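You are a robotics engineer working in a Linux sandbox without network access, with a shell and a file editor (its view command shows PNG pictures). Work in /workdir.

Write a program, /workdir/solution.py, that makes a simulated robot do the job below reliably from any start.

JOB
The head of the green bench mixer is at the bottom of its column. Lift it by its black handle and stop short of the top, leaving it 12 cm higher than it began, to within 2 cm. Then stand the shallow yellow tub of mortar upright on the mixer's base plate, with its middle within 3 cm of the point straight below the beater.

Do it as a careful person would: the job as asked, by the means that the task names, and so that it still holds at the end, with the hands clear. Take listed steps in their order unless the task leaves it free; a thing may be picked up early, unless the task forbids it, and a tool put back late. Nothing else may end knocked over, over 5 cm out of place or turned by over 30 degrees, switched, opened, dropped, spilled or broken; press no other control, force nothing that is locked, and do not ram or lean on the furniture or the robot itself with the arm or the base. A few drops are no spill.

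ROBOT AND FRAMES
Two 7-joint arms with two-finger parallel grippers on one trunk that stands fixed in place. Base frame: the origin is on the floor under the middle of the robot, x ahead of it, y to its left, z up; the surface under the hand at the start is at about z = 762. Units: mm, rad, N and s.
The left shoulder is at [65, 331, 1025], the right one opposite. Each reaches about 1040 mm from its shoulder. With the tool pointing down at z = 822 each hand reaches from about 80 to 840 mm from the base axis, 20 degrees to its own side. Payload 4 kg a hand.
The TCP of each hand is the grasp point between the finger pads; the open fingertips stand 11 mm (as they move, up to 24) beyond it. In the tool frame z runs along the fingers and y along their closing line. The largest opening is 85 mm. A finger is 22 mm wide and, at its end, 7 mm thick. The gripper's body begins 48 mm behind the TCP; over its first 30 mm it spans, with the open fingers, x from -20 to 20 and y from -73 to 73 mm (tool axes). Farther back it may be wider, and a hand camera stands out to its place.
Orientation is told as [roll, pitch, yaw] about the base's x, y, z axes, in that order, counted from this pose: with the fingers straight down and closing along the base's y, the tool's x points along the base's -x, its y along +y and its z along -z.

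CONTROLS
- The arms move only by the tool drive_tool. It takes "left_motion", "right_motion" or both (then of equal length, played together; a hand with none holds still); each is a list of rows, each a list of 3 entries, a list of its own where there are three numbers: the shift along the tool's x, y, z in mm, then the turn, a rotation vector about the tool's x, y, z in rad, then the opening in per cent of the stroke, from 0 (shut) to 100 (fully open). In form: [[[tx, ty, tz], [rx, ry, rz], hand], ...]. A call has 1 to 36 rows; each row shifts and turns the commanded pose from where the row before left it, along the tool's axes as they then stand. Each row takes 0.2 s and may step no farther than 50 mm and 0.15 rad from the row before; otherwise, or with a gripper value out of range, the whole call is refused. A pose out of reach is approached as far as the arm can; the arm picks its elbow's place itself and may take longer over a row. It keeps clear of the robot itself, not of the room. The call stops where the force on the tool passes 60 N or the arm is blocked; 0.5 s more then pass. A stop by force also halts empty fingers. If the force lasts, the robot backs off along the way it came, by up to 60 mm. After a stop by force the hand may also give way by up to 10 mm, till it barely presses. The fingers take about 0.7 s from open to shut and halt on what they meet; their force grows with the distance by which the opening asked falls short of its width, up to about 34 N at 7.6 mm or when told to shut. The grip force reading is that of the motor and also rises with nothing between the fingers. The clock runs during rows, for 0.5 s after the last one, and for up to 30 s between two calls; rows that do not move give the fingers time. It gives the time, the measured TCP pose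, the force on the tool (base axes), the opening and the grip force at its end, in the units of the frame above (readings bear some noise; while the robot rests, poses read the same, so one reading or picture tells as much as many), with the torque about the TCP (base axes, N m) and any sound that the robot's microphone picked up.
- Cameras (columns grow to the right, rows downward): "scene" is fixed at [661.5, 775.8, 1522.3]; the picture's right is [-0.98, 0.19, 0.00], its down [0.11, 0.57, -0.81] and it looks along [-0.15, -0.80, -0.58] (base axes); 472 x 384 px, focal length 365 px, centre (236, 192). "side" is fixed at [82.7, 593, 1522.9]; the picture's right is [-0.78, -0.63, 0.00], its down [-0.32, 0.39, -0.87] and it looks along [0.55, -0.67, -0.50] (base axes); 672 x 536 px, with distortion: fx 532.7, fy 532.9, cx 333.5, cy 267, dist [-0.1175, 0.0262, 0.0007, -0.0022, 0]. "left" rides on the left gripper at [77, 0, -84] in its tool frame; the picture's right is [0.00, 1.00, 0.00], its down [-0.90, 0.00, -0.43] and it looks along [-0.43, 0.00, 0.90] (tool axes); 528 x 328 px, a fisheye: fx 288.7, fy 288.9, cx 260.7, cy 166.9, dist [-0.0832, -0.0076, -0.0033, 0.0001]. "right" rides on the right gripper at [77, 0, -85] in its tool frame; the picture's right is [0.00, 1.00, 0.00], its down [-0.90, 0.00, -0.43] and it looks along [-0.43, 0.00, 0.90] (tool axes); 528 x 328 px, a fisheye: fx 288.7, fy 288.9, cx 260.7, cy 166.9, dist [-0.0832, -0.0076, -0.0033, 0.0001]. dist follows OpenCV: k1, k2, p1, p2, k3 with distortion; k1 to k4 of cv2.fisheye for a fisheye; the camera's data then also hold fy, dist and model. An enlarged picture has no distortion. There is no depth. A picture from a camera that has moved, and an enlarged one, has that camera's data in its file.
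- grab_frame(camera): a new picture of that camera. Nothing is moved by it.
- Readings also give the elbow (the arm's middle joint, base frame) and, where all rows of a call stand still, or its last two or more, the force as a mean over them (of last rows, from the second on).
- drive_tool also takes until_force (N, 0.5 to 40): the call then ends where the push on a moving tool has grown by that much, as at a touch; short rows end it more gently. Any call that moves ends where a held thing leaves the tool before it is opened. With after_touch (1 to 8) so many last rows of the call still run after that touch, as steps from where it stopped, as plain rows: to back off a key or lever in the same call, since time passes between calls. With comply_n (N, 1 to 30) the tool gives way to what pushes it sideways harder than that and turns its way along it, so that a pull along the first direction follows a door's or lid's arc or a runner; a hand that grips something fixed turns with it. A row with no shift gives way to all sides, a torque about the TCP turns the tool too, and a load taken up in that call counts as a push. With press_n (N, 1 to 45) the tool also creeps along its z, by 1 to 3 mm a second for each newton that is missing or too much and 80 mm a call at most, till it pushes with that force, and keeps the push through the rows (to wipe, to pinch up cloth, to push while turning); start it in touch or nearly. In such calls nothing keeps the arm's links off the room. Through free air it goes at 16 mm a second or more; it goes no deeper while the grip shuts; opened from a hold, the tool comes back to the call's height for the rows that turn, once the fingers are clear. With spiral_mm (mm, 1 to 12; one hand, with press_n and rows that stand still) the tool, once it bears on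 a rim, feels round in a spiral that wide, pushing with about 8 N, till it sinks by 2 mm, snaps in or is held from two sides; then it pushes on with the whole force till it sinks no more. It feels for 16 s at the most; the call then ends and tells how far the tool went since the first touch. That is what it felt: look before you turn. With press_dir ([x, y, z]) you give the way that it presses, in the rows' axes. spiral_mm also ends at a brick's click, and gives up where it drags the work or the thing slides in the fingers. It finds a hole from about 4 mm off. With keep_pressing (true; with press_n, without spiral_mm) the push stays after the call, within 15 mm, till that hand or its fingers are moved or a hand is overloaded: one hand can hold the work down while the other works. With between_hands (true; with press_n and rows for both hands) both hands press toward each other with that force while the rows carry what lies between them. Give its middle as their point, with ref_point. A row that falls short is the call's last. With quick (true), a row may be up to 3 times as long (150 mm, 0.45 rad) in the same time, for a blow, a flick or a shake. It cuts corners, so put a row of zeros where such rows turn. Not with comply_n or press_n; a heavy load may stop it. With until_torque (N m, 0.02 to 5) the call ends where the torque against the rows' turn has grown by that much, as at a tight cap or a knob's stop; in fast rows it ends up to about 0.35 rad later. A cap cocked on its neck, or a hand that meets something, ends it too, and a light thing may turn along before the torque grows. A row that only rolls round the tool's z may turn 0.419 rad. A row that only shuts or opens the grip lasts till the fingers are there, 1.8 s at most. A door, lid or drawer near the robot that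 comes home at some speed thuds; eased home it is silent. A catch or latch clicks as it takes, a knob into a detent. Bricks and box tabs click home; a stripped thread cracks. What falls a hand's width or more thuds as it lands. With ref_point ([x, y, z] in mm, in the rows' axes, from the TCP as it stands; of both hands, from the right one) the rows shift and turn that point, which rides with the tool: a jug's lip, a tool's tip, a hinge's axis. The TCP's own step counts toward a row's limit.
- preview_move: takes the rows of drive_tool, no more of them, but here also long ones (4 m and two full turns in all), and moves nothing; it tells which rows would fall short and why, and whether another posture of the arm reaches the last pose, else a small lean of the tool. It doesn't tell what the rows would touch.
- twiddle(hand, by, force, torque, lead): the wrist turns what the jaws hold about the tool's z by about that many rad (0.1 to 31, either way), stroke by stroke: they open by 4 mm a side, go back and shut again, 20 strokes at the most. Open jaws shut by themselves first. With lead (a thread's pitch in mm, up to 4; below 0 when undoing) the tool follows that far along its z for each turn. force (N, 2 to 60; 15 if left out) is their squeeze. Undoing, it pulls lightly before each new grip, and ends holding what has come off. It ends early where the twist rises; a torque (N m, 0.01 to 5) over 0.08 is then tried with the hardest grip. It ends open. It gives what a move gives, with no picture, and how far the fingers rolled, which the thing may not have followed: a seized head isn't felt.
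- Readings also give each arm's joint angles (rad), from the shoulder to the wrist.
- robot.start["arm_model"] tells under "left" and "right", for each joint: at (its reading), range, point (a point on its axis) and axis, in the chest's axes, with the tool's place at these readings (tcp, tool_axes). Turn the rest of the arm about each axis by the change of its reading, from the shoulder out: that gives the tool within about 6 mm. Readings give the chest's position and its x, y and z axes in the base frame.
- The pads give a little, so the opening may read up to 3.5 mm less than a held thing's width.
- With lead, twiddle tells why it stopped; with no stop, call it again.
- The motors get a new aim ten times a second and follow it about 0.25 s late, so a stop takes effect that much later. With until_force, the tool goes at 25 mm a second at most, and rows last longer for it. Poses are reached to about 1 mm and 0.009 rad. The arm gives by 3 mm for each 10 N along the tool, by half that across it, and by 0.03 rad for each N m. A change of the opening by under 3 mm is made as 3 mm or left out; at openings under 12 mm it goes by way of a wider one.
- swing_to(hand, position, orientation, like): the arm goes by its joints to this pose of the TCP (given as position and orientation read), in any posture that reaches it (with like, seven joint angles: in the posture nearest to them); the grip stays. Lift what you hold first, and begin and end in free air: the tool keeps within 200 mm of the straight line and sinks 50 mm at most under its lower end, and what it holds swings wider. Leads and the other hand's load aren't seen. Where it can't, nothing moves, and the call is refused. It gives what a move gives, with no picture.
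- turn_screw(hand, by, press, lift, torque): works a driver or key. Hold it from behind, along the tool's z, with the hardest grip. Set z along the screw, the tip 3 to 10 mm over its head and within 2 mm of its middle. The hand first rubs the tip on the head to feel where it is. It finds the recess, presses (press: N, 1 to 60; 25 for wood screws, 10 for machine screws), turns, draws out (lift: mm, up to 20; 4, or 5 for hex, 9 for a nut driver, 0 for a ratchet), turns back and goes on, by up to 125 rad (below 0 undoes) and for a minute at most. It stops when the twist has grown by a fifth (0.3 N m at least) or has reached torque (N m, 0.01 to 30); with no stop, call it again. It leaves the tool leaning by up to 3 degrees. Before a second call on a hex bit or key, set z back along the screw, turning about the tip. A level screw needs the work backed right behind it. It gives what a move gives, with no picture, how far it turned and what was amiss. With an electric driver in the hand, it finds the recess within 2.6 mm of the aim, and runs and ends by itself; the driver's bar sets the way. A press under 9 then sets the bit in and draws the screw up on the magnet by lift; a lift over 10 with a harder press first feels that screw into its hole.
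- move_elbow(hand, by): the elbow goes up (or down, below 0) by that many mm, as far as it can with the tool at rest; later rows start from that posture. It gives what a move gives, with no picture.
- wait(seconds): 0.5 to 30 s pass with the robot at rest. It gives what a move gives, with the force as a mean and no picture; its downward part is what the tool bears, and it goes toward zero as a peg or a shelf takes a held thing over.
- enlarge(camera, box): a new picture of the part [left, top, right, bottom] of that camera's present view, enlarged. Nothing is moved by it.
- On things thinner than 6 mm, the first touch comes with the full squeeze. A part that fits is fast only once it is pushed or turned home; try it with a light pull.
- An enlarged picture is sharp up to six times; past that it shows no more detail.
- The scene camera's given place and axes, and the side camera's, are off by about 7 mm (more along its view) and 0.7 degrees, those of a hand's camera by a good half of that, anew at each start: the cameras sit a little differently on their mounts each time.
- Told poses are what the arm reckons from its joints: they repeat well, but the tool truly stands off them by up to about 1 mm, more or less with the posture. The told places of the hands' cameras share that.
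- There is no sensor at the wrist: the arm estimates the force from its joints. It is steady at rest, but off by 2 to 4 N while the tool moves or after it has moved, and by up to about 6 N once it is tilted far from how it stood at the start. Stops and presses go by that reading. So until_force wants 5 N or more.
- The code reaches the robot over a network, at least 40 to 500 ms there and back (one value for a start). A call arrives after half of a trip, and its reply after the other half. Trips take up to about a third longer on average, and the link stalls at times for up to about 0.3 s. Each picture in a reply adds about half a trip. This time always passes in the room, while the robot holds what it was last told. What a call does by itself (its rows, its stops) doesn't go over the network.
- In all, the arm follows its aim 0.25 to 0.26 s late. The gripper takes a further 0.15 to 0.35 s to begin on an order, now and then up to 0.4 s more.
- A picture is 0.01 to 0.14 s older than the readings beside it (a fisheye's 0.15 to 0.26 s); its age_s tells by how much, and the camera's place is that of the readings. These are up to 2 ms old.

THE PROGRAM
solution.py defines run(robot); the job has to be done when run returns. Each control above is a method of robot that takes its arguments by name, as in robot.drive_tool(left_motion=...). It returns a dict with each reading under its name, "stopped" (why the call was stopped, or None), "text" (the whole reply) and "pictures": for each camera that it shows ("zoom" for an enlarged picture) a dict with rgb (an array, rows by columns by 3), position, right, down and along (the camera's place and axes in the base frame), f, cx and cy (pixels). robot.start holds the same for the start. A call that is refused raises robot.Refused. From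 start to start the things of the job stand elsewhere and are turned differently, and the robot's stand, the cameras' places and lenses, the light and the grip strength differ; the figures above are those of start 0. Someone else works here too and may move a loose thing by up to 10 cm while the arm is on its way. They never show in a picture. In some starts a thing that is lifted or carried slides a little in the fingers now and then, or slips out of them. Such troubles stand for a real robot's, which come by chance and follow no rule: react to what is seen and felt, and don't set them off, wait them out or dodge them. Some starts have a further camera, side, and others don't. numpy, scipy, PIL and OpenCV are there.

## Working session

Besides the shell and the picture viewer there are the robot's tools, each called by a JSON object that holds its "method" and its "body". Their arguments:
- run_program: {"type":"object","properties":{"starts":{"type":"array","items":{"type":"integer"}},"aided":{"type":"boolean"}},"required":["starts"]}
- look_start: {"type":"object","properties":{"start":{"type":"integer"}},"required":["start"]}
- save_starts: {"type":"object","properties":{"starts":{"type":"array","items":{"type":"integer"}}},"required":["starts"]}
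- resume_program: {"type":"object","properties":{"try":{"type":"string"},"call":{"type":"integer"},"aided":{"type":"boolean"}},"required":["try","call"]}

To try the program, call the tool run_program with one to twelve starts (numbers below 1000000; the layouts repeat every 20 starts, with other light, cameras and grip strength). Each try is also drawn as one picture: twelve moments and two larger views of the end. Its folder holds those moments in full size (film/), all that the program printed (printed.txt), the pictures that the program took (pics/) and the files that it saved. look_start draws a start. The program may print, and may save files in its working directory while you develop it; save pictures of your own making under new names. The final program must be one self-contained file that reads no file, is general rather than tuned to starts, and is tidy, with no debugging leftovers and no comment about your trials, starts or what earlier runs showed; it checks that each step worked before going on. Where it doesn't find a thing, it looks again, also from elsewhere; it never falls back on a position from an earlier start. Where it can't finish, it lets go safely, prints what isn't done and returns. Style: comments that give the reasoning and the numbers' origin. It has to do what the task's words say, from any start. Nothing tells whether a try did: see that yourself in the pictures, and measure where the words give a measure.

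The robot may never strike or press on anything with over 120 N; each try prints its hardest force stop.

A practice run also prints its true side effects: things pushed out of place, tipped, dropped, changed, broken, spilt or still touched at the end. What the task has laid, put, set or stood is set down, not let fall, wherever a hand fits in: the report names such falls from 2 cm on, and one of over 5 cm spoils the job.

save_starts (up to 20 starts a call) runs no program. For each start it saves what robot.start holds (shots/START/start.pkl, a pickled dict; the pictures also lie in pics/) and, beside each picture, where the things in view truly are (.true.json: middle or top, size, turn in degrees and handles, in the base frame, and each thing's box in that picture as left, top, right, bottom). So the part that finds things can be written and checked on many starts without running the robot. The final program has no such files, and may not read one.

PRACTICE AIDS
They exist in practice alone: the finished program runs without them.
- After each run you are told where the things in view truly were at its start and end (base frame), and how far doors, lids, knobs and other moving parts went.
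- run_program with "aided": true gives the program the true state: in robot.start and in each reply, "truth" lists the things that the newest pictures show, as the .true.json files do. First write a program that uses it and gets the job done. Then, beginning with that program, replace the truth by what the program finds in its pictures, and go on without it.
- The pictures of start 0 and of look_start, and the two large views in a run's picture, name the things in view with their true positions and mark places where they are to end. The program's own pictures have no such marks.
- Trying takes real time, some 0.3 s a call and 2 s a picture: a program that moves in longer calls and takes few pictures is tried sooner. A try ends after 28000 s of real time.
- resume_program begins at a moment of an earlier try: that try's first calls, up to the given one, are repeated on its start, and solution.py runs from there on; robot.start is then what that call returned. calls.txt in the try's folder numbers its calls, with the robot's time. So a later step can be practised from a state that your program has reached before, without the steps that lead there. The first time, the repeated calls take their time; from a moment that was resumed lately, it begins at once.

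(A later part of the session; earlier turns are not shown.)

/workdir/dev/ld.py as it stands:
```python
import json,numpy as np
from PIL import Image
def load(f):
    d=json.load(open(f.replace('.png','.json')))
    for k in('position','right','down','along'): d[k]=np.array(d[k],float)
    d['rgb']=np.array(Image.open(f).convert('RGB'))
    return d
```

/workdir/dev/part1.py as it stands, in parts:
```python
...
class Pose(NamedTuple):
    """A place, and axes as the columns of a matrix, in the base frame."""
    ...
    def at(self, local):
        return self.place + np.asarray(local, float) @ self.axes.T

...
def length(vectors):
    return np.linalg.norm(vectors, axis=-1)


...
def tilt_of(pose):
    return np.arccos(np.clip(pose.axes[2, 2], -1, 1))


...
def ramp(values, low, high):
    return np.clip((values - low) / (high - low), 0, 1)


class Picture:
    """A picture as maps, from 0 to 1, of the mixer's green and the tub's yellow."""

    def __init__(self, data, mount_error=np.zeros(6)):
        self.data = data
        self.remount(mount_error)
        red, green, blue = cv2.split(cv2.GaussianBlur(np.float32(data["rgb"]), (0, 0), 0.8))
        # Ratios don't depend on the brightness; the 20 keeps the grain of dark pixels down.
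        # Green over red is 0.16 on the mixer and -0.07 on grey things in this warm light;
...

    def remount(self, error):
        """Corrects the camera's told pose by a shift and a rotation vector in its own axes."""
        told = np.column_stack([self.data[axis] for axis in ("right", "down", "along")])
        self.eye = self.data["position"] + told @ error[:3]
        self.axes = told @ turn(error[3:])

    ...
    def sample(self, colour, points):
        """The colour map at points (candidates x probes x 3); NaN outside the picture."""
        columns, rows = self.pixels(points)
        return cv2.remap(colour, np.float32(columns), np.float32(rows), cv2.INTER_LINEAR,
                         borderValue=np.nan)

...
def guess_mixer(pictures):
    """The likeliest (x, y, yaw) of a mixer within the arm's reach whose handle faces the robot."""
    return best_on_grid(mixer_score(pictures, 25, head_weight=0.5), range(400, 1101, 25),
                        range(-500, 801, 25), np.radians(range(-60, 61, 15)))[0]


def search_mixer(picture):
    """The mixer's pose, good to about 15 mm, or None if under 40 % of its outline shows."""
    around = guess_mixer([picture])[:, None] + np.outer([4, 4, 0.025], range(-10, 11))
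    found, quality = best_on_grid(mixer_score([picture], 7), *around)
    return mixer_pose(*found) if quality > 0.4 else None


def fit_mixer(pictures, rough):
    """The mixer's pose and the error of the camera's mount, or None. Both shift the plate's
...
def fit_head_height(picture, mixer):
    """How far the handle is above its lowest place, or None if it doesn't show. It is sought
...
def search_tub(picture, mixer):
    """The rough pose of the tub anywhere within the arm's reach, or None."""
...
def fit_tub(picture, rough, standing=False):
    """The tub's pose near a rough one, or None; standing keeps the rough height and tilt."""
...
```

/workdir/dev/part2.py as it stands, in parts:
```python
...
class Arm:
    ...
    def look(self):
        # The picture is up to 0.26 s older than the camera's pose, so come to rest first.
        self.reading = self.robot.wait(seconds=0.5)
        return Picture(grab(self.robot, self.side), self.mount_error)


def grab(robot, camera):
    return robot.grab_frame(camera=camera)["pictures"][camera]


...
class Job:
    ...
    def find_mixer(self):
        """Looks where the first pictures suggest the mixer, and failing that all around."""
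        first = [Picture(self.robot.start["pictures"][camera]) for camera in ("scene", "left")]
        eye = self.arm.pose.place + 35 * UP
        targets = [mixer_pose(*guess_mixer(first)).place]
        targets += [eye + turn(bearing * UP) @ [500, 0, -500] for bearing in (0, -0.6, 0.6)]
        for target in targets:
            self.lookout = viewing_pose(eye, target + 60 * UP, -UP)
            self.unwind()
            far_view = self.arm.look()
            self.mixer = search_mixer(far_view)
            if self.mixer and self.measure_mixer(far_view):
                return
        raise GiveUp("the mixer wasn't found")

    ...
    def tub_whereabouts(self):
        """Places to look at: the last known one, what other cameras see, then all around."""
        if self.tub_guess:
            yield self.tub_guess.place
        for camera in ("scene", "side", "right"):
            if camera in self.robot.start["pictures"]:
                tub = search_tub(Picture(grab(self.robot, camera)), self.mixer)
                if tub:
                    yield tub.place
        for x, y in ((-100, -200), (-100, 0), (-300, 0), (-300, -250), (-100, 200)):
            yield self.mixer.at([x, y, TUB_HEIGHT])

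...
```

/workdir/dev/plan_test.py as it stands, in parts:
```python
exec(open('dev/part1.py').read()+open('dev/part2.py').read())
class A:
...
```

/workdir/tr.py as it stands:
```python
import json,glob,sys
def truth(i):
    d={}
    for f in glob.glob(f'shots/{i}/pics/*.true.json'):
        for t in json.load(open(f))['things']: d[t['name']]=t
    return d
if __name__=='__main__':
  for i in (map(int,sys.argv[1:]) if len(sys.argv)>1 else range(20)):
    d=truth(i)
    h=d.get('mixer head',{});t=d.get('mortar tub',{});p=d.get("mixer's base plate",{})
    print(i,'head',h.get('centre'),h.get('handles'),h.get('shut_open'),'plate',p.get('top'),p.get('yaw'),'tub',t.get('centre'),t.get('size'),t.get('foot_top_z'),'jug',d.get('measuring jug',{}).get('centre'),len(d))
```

{"method": "save_starts", "body": {"starts": [240,241,242,243,244,245,246,247,248,249,250,251,252,253,254,255,256,257,258,259]}}

```text
shots/240: start.pkl, pics/000_scene.true.json, pics/000_right.true.json, pics/000_left.true.json, pics/000_side.true.json
shots/241: start.pkl, pics/000_scene.true.json, pics/000_right.true.json, pics/000_left.true.json, pics/000_side.true.json
shots/242: start.pkl, pics/000_scene.true.json, pics/000_right.true.json, pics/000_left.true.json, pics/000_side.true.json
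shots/243: start.pkl, pics/000_scene.true.json, pics/000_right.true.json, pics/000_left.true.json, pics/000_side.true.json
shots/244: start.pkl, pics/000_scene.true.json, pics/000_right.true.json, pics/000_left.true.json, pics/000_side.true.json
shots/245: start.pkl, pics/000_scene.true.json, pics/000_right.true.json, pics/000_left.true.json, pics/000_side.true.json
shots/246: start.pkl, pics/000_scene.true.json, pics/000_right.true.json, pics/000_left.true.json, pics/000_side.true.json
shots/247: start.pkl, pics/000_scene.true.json, pics/000_right.true.json, pics/000_left.true.json, pics/000_side.true.json
shots/248: start.pkl, pics/000_scene.true.json, pics/000_right.true.json, pics/000_left.true.json, pics/000_side.true.json
shots/249: start.pkl, pics/000_scene.true.json, pics/000_right.true.json, pics/000_left.true.json, pics/000_side.true.json
shots/250: start.pkl, pics/000_scene.true.json, pics/000_right.true.json, pics/000_left.true.json, pics/000_side.true.json
shots/251: start.pkl, pics/000_scene.true.json, pics/000_right.true.json, pics/000_left.true.json, pics/000_side.true.json
shots/252: start.pkl, pics/000_scene.true.json, pics/000_right.true.json, pics/000_left.true.json, pics/000_side.true.json
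shots/253: start.pkl, pics/000_scene.true.json, pics/000_right.true.json, pics/000_left.true.json, pics/000_side.true.json
shots/254: start.pkl, pics/000_scene.true.json, pics/000_right.true.json, pics/000_left.true.json, pics/000_side.true.json
shots/255: start.pkl, pics/000_scene.true.json, pics/000_right.true.json, pics/000_left.true.json, pics/000_side.true.json
shots/256: start.pkl, pics/000_scene.true.json, pics/000_right.true.json, pics/000_left.true.json, pics/000_side.true.json
shots/257: start.pkl, pics/000_scene.true.json, pics/000_right.true.json, pics/000_left.true.json, pics/000_side.true.json
shots/258: start.pkl, pics/000_scene.true.json, pics/000_right.true.json, pics/000_left.true.json, pics/000_side.true.json
shots/259: start.pkl, pics/000_scene.true.json, pics/000_right.true.json, pics/000_left.true.json, pics/000_side.true.json
```

```bash
cd /workdir && cat > dev/cast.py <<'E'
import sys,glob,os,re; sys.path.insert(0,'dev'); sys.path.insert(0,'.')
from part1 import *
from ld import load
from tr import truth
np.set_printoptions(precision=3,suppress=True,linewidth=200)
def starts():
    S={}
    for d in glob.glob('runs/*_start*')+glob.glob('shots/*'):
        m=re.search(r'(\d+)$',d)
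        if m and os.path.exists(d+'/pics/000_left.png'): S[int(m[1])]=d
    return dict(sorted(S.items()))
def chroma(px): px=px+.5; return np.log(px[...,[0,2]]/px[...,1:2])
def est(rgb):
    x=cv2.GaussianBlur(np.float32(rgb),(0,0),0.8).reshape(-1,3)
    o=[]
    for lo in (25,60,100):
        k=(x.min(1)>lo)&(x.max(1)<245); o+=list(np.median(chroma(x[k]),0))
    k=(x.max(1)<245); o+=list(chroma(x[k].mean(0)))
    return o
if __name__=='__main__':
    import pickle
    R={}
    for s,d in starts().items():
        t=truth(s%20); B=np.array(t["mixer's base plate"]['top'])
        for cam in('left','right','scene','side'):
            f=f'{d}/pics/000_{cam}.png'
            if not os.path.exists(f): continue
            D=load(f); P=Picture(D)
            pts=B+np.array([[x,y,0] for x in range(-120,-60,8) for y in range(-90,91,10)])
            px=np.nanmedian(np.stack([P.sample(np.float32(D['rgb'][...,c]),pts[None])[0] for c in range(3)],-1),0)
            R.setdefault(cam,[]).append([s,*px,*chroma(px),*est(D['rgb']),np.median(D['rgb'])])
    pickle.dump(R,open('tmp/cast.pkl','wb'))
    for c,a in R.items():
        a=np.array(a); a=a[a[:,4]<-0.1]; print(c,len(a)); print(' mean',a[:,1:].mean(0)); print(' sd  ',a[:,1:].std(0)); print(' min ',a[:,1:].min(0)); print(' max ',a[:,1:].max(0))
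        print(' resid mad',np.concatenate([1.48*np.median(abs((r:=a[:,4:6]-a[:,i:i+2])-np.median(r,0)),0) for i in(6,8,10,12)]))
    a=np.array(R['left']); o=np.argsort(a[:,8]-a[:,9]); print(a[o[:6]]); print(a[o[-6:]])
E
python3 dev/cast.py 2>&1 | grep -v Warn
```

```text
left 130
 mean [64.601 92.929 76.864 -0.363 -0.189  0.131 -0.167  0.092 -0.137  0.097 -0.141  0.164 -0.179 46.769]
 sd   [ 9.253 12.297 10.627  0.041  0.038  0.037  0.036  0.034  0.035  0.037  0.038  0.04   0.036  5.498]
 min  [44.896 67.131 52.954 -0.579 -0.272 -0.084 -0.259 -0.088 -0.224 -0.087 -0.25  -0.056 -0.28  36.   ]
 max  [ 87.91  129.563 109.149  -0.258  -0.026   0.228  -0.003   0.183   0.007   0.2     0.002   0.278  -0.01   66.   ]
 resid mad [0.011 0.013 0.016 0.014 0.025 0.013 0.014 0.016]
right 116
 mean [ 80.424 114.448  93.418  -0.347  -0.203   0.121  -0.128   0.075  -0.1     0.052  -0.084   0.145  -0.11   53.147]
 sd   [11.477 18.248 15.701  0.056  0.036  0.032  0.035  0.028  0.026  0.029  0.031  0.033  0.037  7.351]
 min  [44.169 57.704 46.742 -0.496 -0.295  0.015 -0.212 -0.002 -0.168 -0.039 -0.17   0.051 -0.206 32.   ]
 max  [108.812 160.128 145.2    -0.13   -0.098   0.202  -0.045   0.133  -0.032   0.118  -0.002   0.231  -0.028  76.   ]
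 resid mad [0.021 0.021 0.022 0.026 0.024 0.035 0.024 0.027]
scene 130
 mean [61.018 85.327 71.734 -0.34  -0.175  0.099 -0.142  0.092 -0.13   0.09  -0.124  0.095 -0.129 47.562]
 sd   [12.034 12.918 12.057  0.07   0.042  0.034  0.035  0.033  0.033  0.031  0.032  0.04   0.049  7.466]
 min  [40.371 60.816 47.156 -0.485 -0.279  0.008 -0.229  0.007 -0.207  0.009 -0.204 -0.017 -0.265 31.   ]
 max  [ 96.608 122.012 102.955  -0.102  -0.08    0.198  -0.064   0.204  -0.05    0.174  -0.049   0.196  -0.027  68.   ]
 resid mad [0.031 0.05  0.03  0.049 0.028 0.049 0.039 0.081]
side 124
 mean [61.699 85.104 71.225 -0.333 -0.182  0.102 -0.139  0.091 -0.125  0.088 -0.125  0.107 -0.125 47.113]
 sd   [17.261 17.571 16.452  0.073  0.044  0.037  0.038  0.035  0.036  0.032  0.034  0.043  0.051  7.151]
 min  [40.637 61.306 47.917 -0.501 -0.281 -0.01  -0.239 -0.008 -0.216  0.003 -0.214 -0.032 -0.258 33.   ]
 max  [134.076 149.719 132.76   -0.106  -0.061   0.174  -0.047   0.166  -0.039   0.153  -0.053   0.197  -0.001  66.   ]
 resid mad [0.038 0.043 0.034 0.046 0.033 0.036 0.036 0.061]
[[113.     53.014  94.997  92.588  -0.579  -0.026  -0.084  -0.003  -0.088   0.007  -0.087   0.002  -0.056  -0.01   44.   ]
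 [217.     55.572  92.324  83.381  -0.504  -0.101  -0.     -0.073  -0.03   -0.045  -0.034  -0.049   0.03   -0.088  44.   ]
 [225.     61.969  96.213  85.233  -0.437  -0.121   0.077  -0.077   0.031  -0.053   0.058  -0.059   0.115  -0.106  45.   ]
 [246.     54.111  86.504  75.86   -0.466  -0.13    0.041  -0.105   0.025  -0.085   0.033  -0.096   0.076  -0.117  44.   ]
 [210.     46.     71.165  63.209  -0.433  -0.118   0.068  -0.094   0.05   -0.066   0.044  -0.078   0.116  -0.115  37.   ]
 [208.     61.157  92.471  81.354  -0.411  -0.127   0.096  -0.107   0.049  -0.072   0.057  -0.077   0.126  -0.118  46.   ]]
[[105.     63.727  88.609  67.394  -0.327  -0.272   0.161  -0.247   0.116  -0.217   0.136  -0.232   0.201  -0.255  42.   ]
 [ 46.     67.727  90.812  72.374  -0.291  -0.226   0.195  -0.197   0.162  -0.174   0.182  -0.176   0.24   -0.207  44.   ]
 [215.     68.785  92.064  70.734  -0.29   -0.262   0.189  -0.214   0.152  -0.194   0.179  -0.212   0.227  -0.218  48.   ]
 [ 16.     48.859  69.224  52.954  -0.345  -0.266   0.164  -0.259   0.133  -0.224   0.162  -0.25    0.215  -0.28   38.   ]
 [101.     60.182  80.297  61.117  -0.286  -0.271   0.199  -0.24    0.16   -0.211   0.184  -0.226   0.246  -0.254  43.   ]
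 [ 22.     69.312  89.898  69.406  -0.258  -0.257   0.228  -0.232   0.183  -0.199   0.2    -0.208   0.278  -0.25   42.   ]]
```

```bash
cd /workdir && cp dev/part1.py dev/part1_old.py && cp solution.py dev/solution_v1.py && python3 - <<'E'
p=open('dev/part1.py').read()
a=p.index('class Picture:'); b=p.index('    def remount')
new='''def white_balance(data):
    """Gains for red, green and blue that cancel the colour cast of a camera and the light.
    It needs a wide view, in which most things that are neither black nor clipped are grey."""
    pixels = np.float32(data["rgb"]).reshape(-1, 3)
    pixels = pixels[(pixels[:, 1] > 30) & (pixels.min(axis=1) > 0) & (pixels.max(axis=1) < 245)]
    return np.median(pixels[:, 1:2] / pixels, axis=0)


class Picture:
    """A picture as maps, from 0 to 1, of the mixer's green and the tub's yellow."""

    def __init__(self, data, gains, mount_error=np.zeros(6)):
        self.data = data
        self.remount(mount_error)
        red, green, blue = cv2.split(cv2.GaussianBlur(np.float32(data["rgb"] * gains), (0, 0), 0.8))
        # Ratios don't depend on the brightness; the 20 keeps the grain of dark pixels down.
        # Green over red is 0.2 on the mixer, and green over blue 0.25 or more on the tub.
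        # The second factors rule out blue things and green ones.
        over_red = (green - red) / (green + red + 20)
        over_blue = (green - blue) / (green + blue + 20)
        self.green = ramp(over_red, 0.03, 0.19) * ramp(over_blue, -0.09, -0.04)
        self.yellow = ramp(over_blue, 0.06, 0.24) * ramp(-over_red, -0.12, -0.06)
        # Blur shifts a ratio's edge toward the darker side, but not that of a difference.
        self.green_light, self.yellow_light = green - red, green - blue

'''
open('dev/part1.py','w').write(p[:a]+new+p[b:])
E
cat > dev/replay.py <<'E'
"""replay.py MODULE COND... : vision on stored pictures under made-up camera faults"""
import sys,glob,pickle,re,importlib,os
os.environ['OMP_NUM_THREADS']=os.environ['OPENBLAS_NUM_THREADS']='1'
sys.path.insert(0,'dev'); sys.path.insert(0,'.')
import numpy as np,cv2
cv2.setNumThreads(1)
from ld import load
from tr import truth
from multiprocessing import Pool
S=importlib.import_module(sys.argv[1])
COND=dict(plain={},cool=dict(g=[.76,1,1.24]),warm=dict(g=[1.25,1,.8]),green=dict(g=[.85,1,.85]),pink=dict(g=[1.15,1,1.15]),
  dark=dict(g=[.5]*3,n=2),bright=dict(g=[1.6]*3),blur=dict(b=1.5),grain=dict(n=8),pale=dict(s=.7),vivid=dict(s=1.3),flat=dict(gam=.75),
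  bad=dict(g=[.56,.7,.84],b=1,n=5,s=.85))
def spoil(d,c,rng):
    x=np.float32(d['rgb'])
    if 's' in c: m=x.mean(2,keepdims=True); x=m+(x-m)*c['s']
    if 'gam' in c: x=255*(x/255)**c['gam']
    x=x*np.float32(c.get('g',1))
    if 'b' in c: x=cv2.GaussianBlur(x,(0,0),c['b'])
    x=x+rng.normal(0,c.get('n',0),x.shape)
    return dict(d,rgb=np.clip(x.round(),0,255).astype(np.uint8))
def one(a):
    d,cn=a; c=COND[cn]; rng=np.random.default_rng(1); s=int(re.search(r'(\d+)$',d)[1]); R=[]
    B=np.array(truth(s%20)["mixer's base plate"]['top'])
    def pic(p,cam='left',e=np.zeros(6)):
        p=spoil(p,c,rng)
        if hasattr(S,'white_balance'): return S.Picture(p,S.white_balance(spoil(load(f'{d}/pics/000_{cam}.png'),c,rng)),e)
        return S.Picture(p,e)
    Ps=[pickle.load(open(f,'rb'))|{'file':f} for f in sorted(glob.glob(d+'/p*.pkl'))]
    g=S.guess_mixer([pic(load(f'{d}/pics/000_{k}.png'),k) for k in('scene','left')]); R.append(('guess',S.length(g[:2]-B[:2]),d))
    far=pic(Ps[0]); near=pic([p for p in Ps if 'measure_mixer' in p['who']][-1])
    m=S.search_mixer(far); R.append(('search',S.length(m.place-B) if m else np.nan,d))
    f=m and S.fit_mixer([far,near],m); R.append(('fit',S.length(f[0].place-B) if f else np.nan,d))
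    if not f: return R
    m,e=f
    for p in Ps:
        w=p['who']; T={t['name']:t for t in p['truth'] or []}
        if 'mixer' in w: continue
        tub=T.get('mortar tub'); rim=tub and np.array(tub['centre'])+[0,0,35]
        if p.get('model')!='fisheye':
            if tub and 'dist' not in p:
                u=S.search_tub(pic(p,'scene'),m); R.append(('scene',S.length(u.place-rim) if u else np.nan,p['file']))
            continue
        if not w.startswith('look'): continue
        P=pic(p,e=e)
        if ('look_at_head' in w or 'inspect' in w) and 'mixer head' in T:
            h=S.fit_head_height(P,m); R.append(('headI' if 'inspect' in w else 'head',np.nan if h is None else abs(h-T['mixer head']['now']),p['file']))
        if not tub: continue
        if 'find_tub' in w or 'inspect' in w or ('grip_tub' in w and p['position'][2]-rim[2]>150):
            u=S.search_tub(P,m); u=u and S.fit_tub(P,u); k='tubI' if 'inspect' in w else 'tub'
            R.append((k,S.length(u.place-rim) if u else np.nan,p['file']))
            if u: R.append(('tilt',np.degrees(S.tilt_of(u)),p['file']))
        elif 'grip_tub' in w or 'carry' in w:
            u=S.fit_tub(P,S.Pose(rim+rng.normal(0,2,3),np.eye(3))); R.append(('held',S.length(u.at([0,0,-35])-tub['centre']) if u else np.nan,p['file']))
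    return R
if __name__=='__main__':
    D=[d for d in sorted(glob.glob(os.environ.get('RUNS','runs/01[34]_*'))) if glob.glob(d+'/p*.pkl')]
    with Pool(os.cpu_count()) as pool:
        for cn in sys.argv[2:] or COND:
            R=sum(pool.map(one,[(d,cn) for d in D]),[]); o=f'{cn:6}'
            for k in('guess','search','fit','scene','head','headI','tub','tubI','tilt','held'):
                v=np.array([r[1] for r in R if r[0]==k]); ok=v[~np.isnan(v)]
                if len(v): o+=f' {k} '+(f'{np.median(ok):.1f}/{ok.max():.0f}' if len(ok) else '')+(f' MISS{len(v)-len(ok)}/{len(v)}' if len(ok)<len(v) else '')
            print(o,flush=True)
            if os.environ.get('V'): print([r for r in R if np.isnan(r[1])])
E
nproc; time python3 dev/replay.py part1_old plain cool; time timeout 500 python3 dev/replay.py part1
```

```text
2
plain  guess 15.8/25 search 6.5/19 fit 1.4/3 scene 10.0/26 head 2.0/4 headI 3.3/5 tub 2.5/8 tubI 3.0/5 tilt 0.4/13 held 2.0/5
cool   guess 103.1/264 search 12.0/16 MISS16/24 fit 2.1/3 MISS21/24 scene 19.6/20 head 1.0/4 MISS1/6 headI 5.8/6 tub 8.5/17 tubI 11.9/13 tilt 1.1/4 held 7.6/12
plain  guess 15.8/25 search 7.1/19 fit 1.5/3 scene 10.0/26 head 2.0/4 headI 3.3/5 tub 2.3/8 tubI 2.8/5 tilt 0.4/13 held 2.1/5
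cool   guess 15.8/25 search 7.1/19 fit 1.5/3 scene 10.0/26 head 2.0/4 headI 3.3/5 tub 2.3/8 tubI 2.8/5 tilt 0.4/13 held 2.0/5
warm   guess 15.8/25 search 7.1/19 fit 1.5/3 scene 10.0/26 head 2.0/4 headI 3.3/5 tub 2.4/8 tubI 2.5/5 tilt 0.4/13 held 2.1/5
green  guess 15.8/25 search 7.1/19 fit 1.6/3 scene 10.0/26 head 1.9/4 headI 3.3/5 tub 2.5/8 tubI 2.5/5 tilt 0.4/13 held 2.1/5
pink   guess 15.8/25 search 7.1/19 fit 1.5/3 scene 10.0/26 head 2.0/4 headI 3.2/5 tub 2.3/8 tubI 2.8/5 tilt 0.4/13 held 2.1/5
dark   guess 15.8/25 search 5.8/19 fit 1.9/4 scene 10.2/20 MISS1/23 head 2.0/6 headI 3.8/8 tub 2.3/8 tubI 2.8/5 tilt 0.6/13 held 2.2/5
bright guess 15.8/25 search 7.6/19 fit 1.5/3 scene 10.3/26 head 1.4/4 headI 3.2/5 tub 2.5/8 tubI 2.7/5 tilt 0.5/13 held 2.0/26
blur   guess 15.8/25 search 6.5/19 fit 2.0/3 scene 10.0/26 head 1.0/3 headI 3.1/5 tub 2.0/8 tubI 2.5/4 tilt 0.4/13 held 2.2/5
grain  guess 15.8/25 search 7.7/19 fit 1.7/4 scene 10.0/26 head 2.0/5 headI 3.3/6 tub 2.5/8 tubI 3.7/7 tilt 0.8/13 held 2.2/7
pale   guess 15.8/25 search 6.5/19 fit 1.6/3 scene 10.1/20 MISS1/23 head 3.0/5 headI 3.1/8 tub 2.6/8 tubI 4.7/9 MISS1/23 tilt 0.6/13 held 2.4/9
vivid  guess 15.8/25 search 7.6/19 fit 1.5/3 scene 10.0/26 head 1.3/4 headI 3.2/5 tub 2.3/8 tubI 2.3/9 tilt 0.4/13 held 2.1/9
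flat   guess 15.8/25 search 7.1/19 fit 1.5/3 scene 10.0/26 head 2.3/5 headI 3.0/5 tub 3.0/11 tubI 3.5/7 tilt 0.9/13 held 2.5/6
bad    guess 15.8/25 search 5.9/19 fit 1.8/5 scene 10.3/20 MISS2/23 head 2.0/5 headI 3.8/7 tub 2.8/9 tubI 5.1/9 tilt 1.1/13 held 3.0/7
real	0m30.417s
user	0m52.035s
sys	0m4.717s

real	6m35.032s
user	11m51.408s
sys	0m52.178s
```

```bash
cd /workdir && python3 - <<'E'
p=open('dev/part2.py').read()
def rep(a,b):
    global p
    assert p.count(a)==1,a
    p=p.replace(a,b)
rep('''        return Picture(grab(self.robot, self.side), self.mount_error)
''','''        return grab(self.robot, self.side, self.mount_error)
''')
rep('''def grab(robot, camera):
    return robot.grab_frame(camera=camera)["pictures"][camera]
''','''def grab(robot, camera, mount_error=np.zeros(6)):
    """A new picture, its colours balanced by that camera's first one, which is a wide view."""
    gains = white_balance(robot.start["pictures"][camera])
    return Picture(robot.grab_frame(camera=camera)["pictures"][camera], gains, mount_error)
''')
rep('''[Picture(self.robot.start["pictures"][camera]) for camera in ("scene", "left")]''','''[grab(self.robot, camera) for camera in ("scene", "left")]''')
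rep('''search_tub(Picture(grab(self.robot, camera)), self.mixer)''','''search_tub(grab(self.robot, camera), self.mixer)''')
open('dev/part2.py','w').write(p)
p=open('dev/part1.py').read()
rep('data, gains, mount_error=np.zeros(6))','data, gains, mount_error)')
open('dev/part1.py','w').write(p)
E
cat dev/part1.py dev/part2.py > solution.py; awk 'length>100' solution.py; grep -n 'Picture(' solution.py
python3 - <<'E'
import sys,pickle,glob; sys.path.insert(0,'dev'); sys.path.insert(0,'.')
from part1 import *
from ld import load
from cast import starts
np.set_printoptions(precision=3,suppress=True,linewidth=200)
a=np.array(pickle.load(open('tmp/cast.pkl','rb'))['left']); S=starts(); r=[]
for row in a:
    D=load(f'{S[int(row[0])]}/pics/000_left.png'); g=white_balance(D); R,G,B=row[1:4]*g
    y=np.float32(D['rgb'][...,1]); hp=y-cv2.GaussianBlur(y,(0,0),1)
    r.append([(G-R)/(G+R+20),(G-B)/(G+B+20),np.median(abs(hp)),np.percentile(abs(hp),99.5),D['position'][2]])
r=np.array(r); print(np.percentile(r,[0,5,50,95,100],axis=0))
for f in sorted(glob.glob('runs/01[34]_*/p*.pkl')):
    p=pickle.load(open(f,'rb'))
    if 'find_tub' in p['who'] or 'grip_tub' in p['who'] or 'inspect' in p['who']:
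        for t in p['truth'] or []:
            if t['name']=='mortar tub' and t['tilt']>3: print(f,p['who'],t['centre'],t['tilt'])
E
```

```text
554:    return Picture(robot.grab_frame(camera=camera)["pictures"][camera], gains, mount_error)
[[   0.205   -0.012    0.58    12.427 1347.   ]
 [   0.21    -0.003    0.629   14.133 1348.545]
 [   0.217    0.007    0.98    23.178 1349.1  ]
 [   0.224    0.018    1.535   39.827 1349.5  ]
 [   0.229    0.024    1.75    52.719 1349.9  ]]
runs/013_start30/p060.pkl look<find_tub [637.0, 100.0, 808.0] 13
runs/013_start30/p065.pkl look<grip_tub [637.0, 100.0, 808.0] 13
runs/013_start30/p069.pkl look<grip_tub [637.0, 100.0, 808.0] 13
```

{"method": "run_program", "body": {"starts": [113,217]}}

```text
start 113: the program ran to its end; ended at 102 s after 73 calls; force stops 0; side effects: none; picture: runs/021_start113/film.png
truly, at the start (base frame, mm): mixer head middle [895.0, 220.0, 1061.0], slid to 0.0 (shut 0.0, open 170.0); mortar tub middle [746.0, 23.0, 797.0], turned -25.0 degrees; mixer's base plate top [840.0, 220.0, 784.0], turned -90.0 degrees; measuring jug middle [430.0, -180.0, 834.0], turned -70.0 degrees
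truly, at the end (base frame, mm): mixer head middle [895.0, 220.0, 1181.0], slid to 120.1 (shut 0.0, open 170.0); mortar tub middle [834.0, 220.0, 819.0], turned 4.0 degrees; mixer's base plate top [840.0, 220.0, 784.0], turned -90.0 degrees; beater middle [840.0, 220.0, 1041.0], turned to 0.0 degrees (shut 0.0, open 360.0); bench scale middle [470.0, 250.0, 771.0], turned -90.0 degrees
truly, parts that move: mixer head slides from 0 (shut) to 170 (open) mm: 0 at the start, 0 to 120.1 on the way, 120.1 at the end; beater turns from 0 (shut) to 360 (open) degrees: 0 at the start, 0 to 0 on the way, 0 at the end; mixer switch turns from -8 (shut) to 8 (open) degrees: -8 at the start, -8 to -8 on the way, -8 at the end; bench scale tare button slides from 0 (shut) to 2 (open) mm: -0 at the start, -0 to -0 on the way, -0 at the end; dial turns from 0 (shut) to 355 (open) degrees: 0 at the start, 0 to 0 on the way, 0 at the end; fan heater heat dial turns from 0 (shut) to 120 (open) degrees: 0 at the start, 0 to 0 on the way, 0 at the end; sanding drawer slides from 0 (shut) to 330 (open) mm: 0 at the start, 0 to 0 on the way, 0 at the end
Done: the head is 120 mm up, and the tub stands 8 mm from the point below the beater.

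start 217: the program ran to its end; ended at 107 s after 76 calls; force stops 0; side effects: none; picture: runs/021_start217/film.png
truly, at the start (base frame, mm): mixer head middle [845.0, 220.0, 1061.0], slid to 0.0 (shut 0.0, open 170.0); mortar tub middle [653.0, 1.0, 797.0], turned 6.0 degrees; mixer's base plate top [790.0, 220.0, 784.0], turned -90.0 degrees; measuring jug middle [380.0, -180.0, 834.0], turned -70.0 degrees
truly, at the end (base frame, mm): mixer head middle [845.0, 220.0, 1181.0], slid to 120.3 (shut 0.0, open 170.0); mortar tub middle [789.0, 221.0, 819.0], turned 43.0 degrees; mixer's base plate top [790.0, 220.0, 784.0], turned -90.0 degrees; beater middle [790.0, 220.0, 1041.0], turned to 0.0 degrees (shut 0.0, open 360.0); bench scale middle [420.0, 250.0, 771.0], turned -90.0 degrees
truly, parts that move: mixer head slides from 0 (shut) to 170 (open) mm: 0 at the start, 0 to 120.3 on the way, 120.3 at the end; beater turns from 0 (shut) to 360 (open) degrees: 0 at the start, 0 to 0 on the way, 0 at the end; mixer switch turns from -8 (shut) to 8 (open) degrees: -8 at the start, -8 to -8 on the way, -8 at the end; bench scale tare button slides from 0 (shut) to 2 (open) mm: -0 at the start, -0 to -0 on the way, -0 at the end; dial turns from 0 (shut) to 355 (open) degrees: 0 at the start, 0 to 0 on the way, 0 at the end; fan heater heat dial turns from 0 (shut) to 120 (open) degrees: 0 at the start, 0 to 0 on the way, 0 at the end; sanding drawer slides from 0 (shut) to 330 (open) mm: 0 at the start, 0 to 0 on the way, 0 at the end
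Done: the head is 120 mm up, and the tub stands 2 mm from the point below the beater.
```

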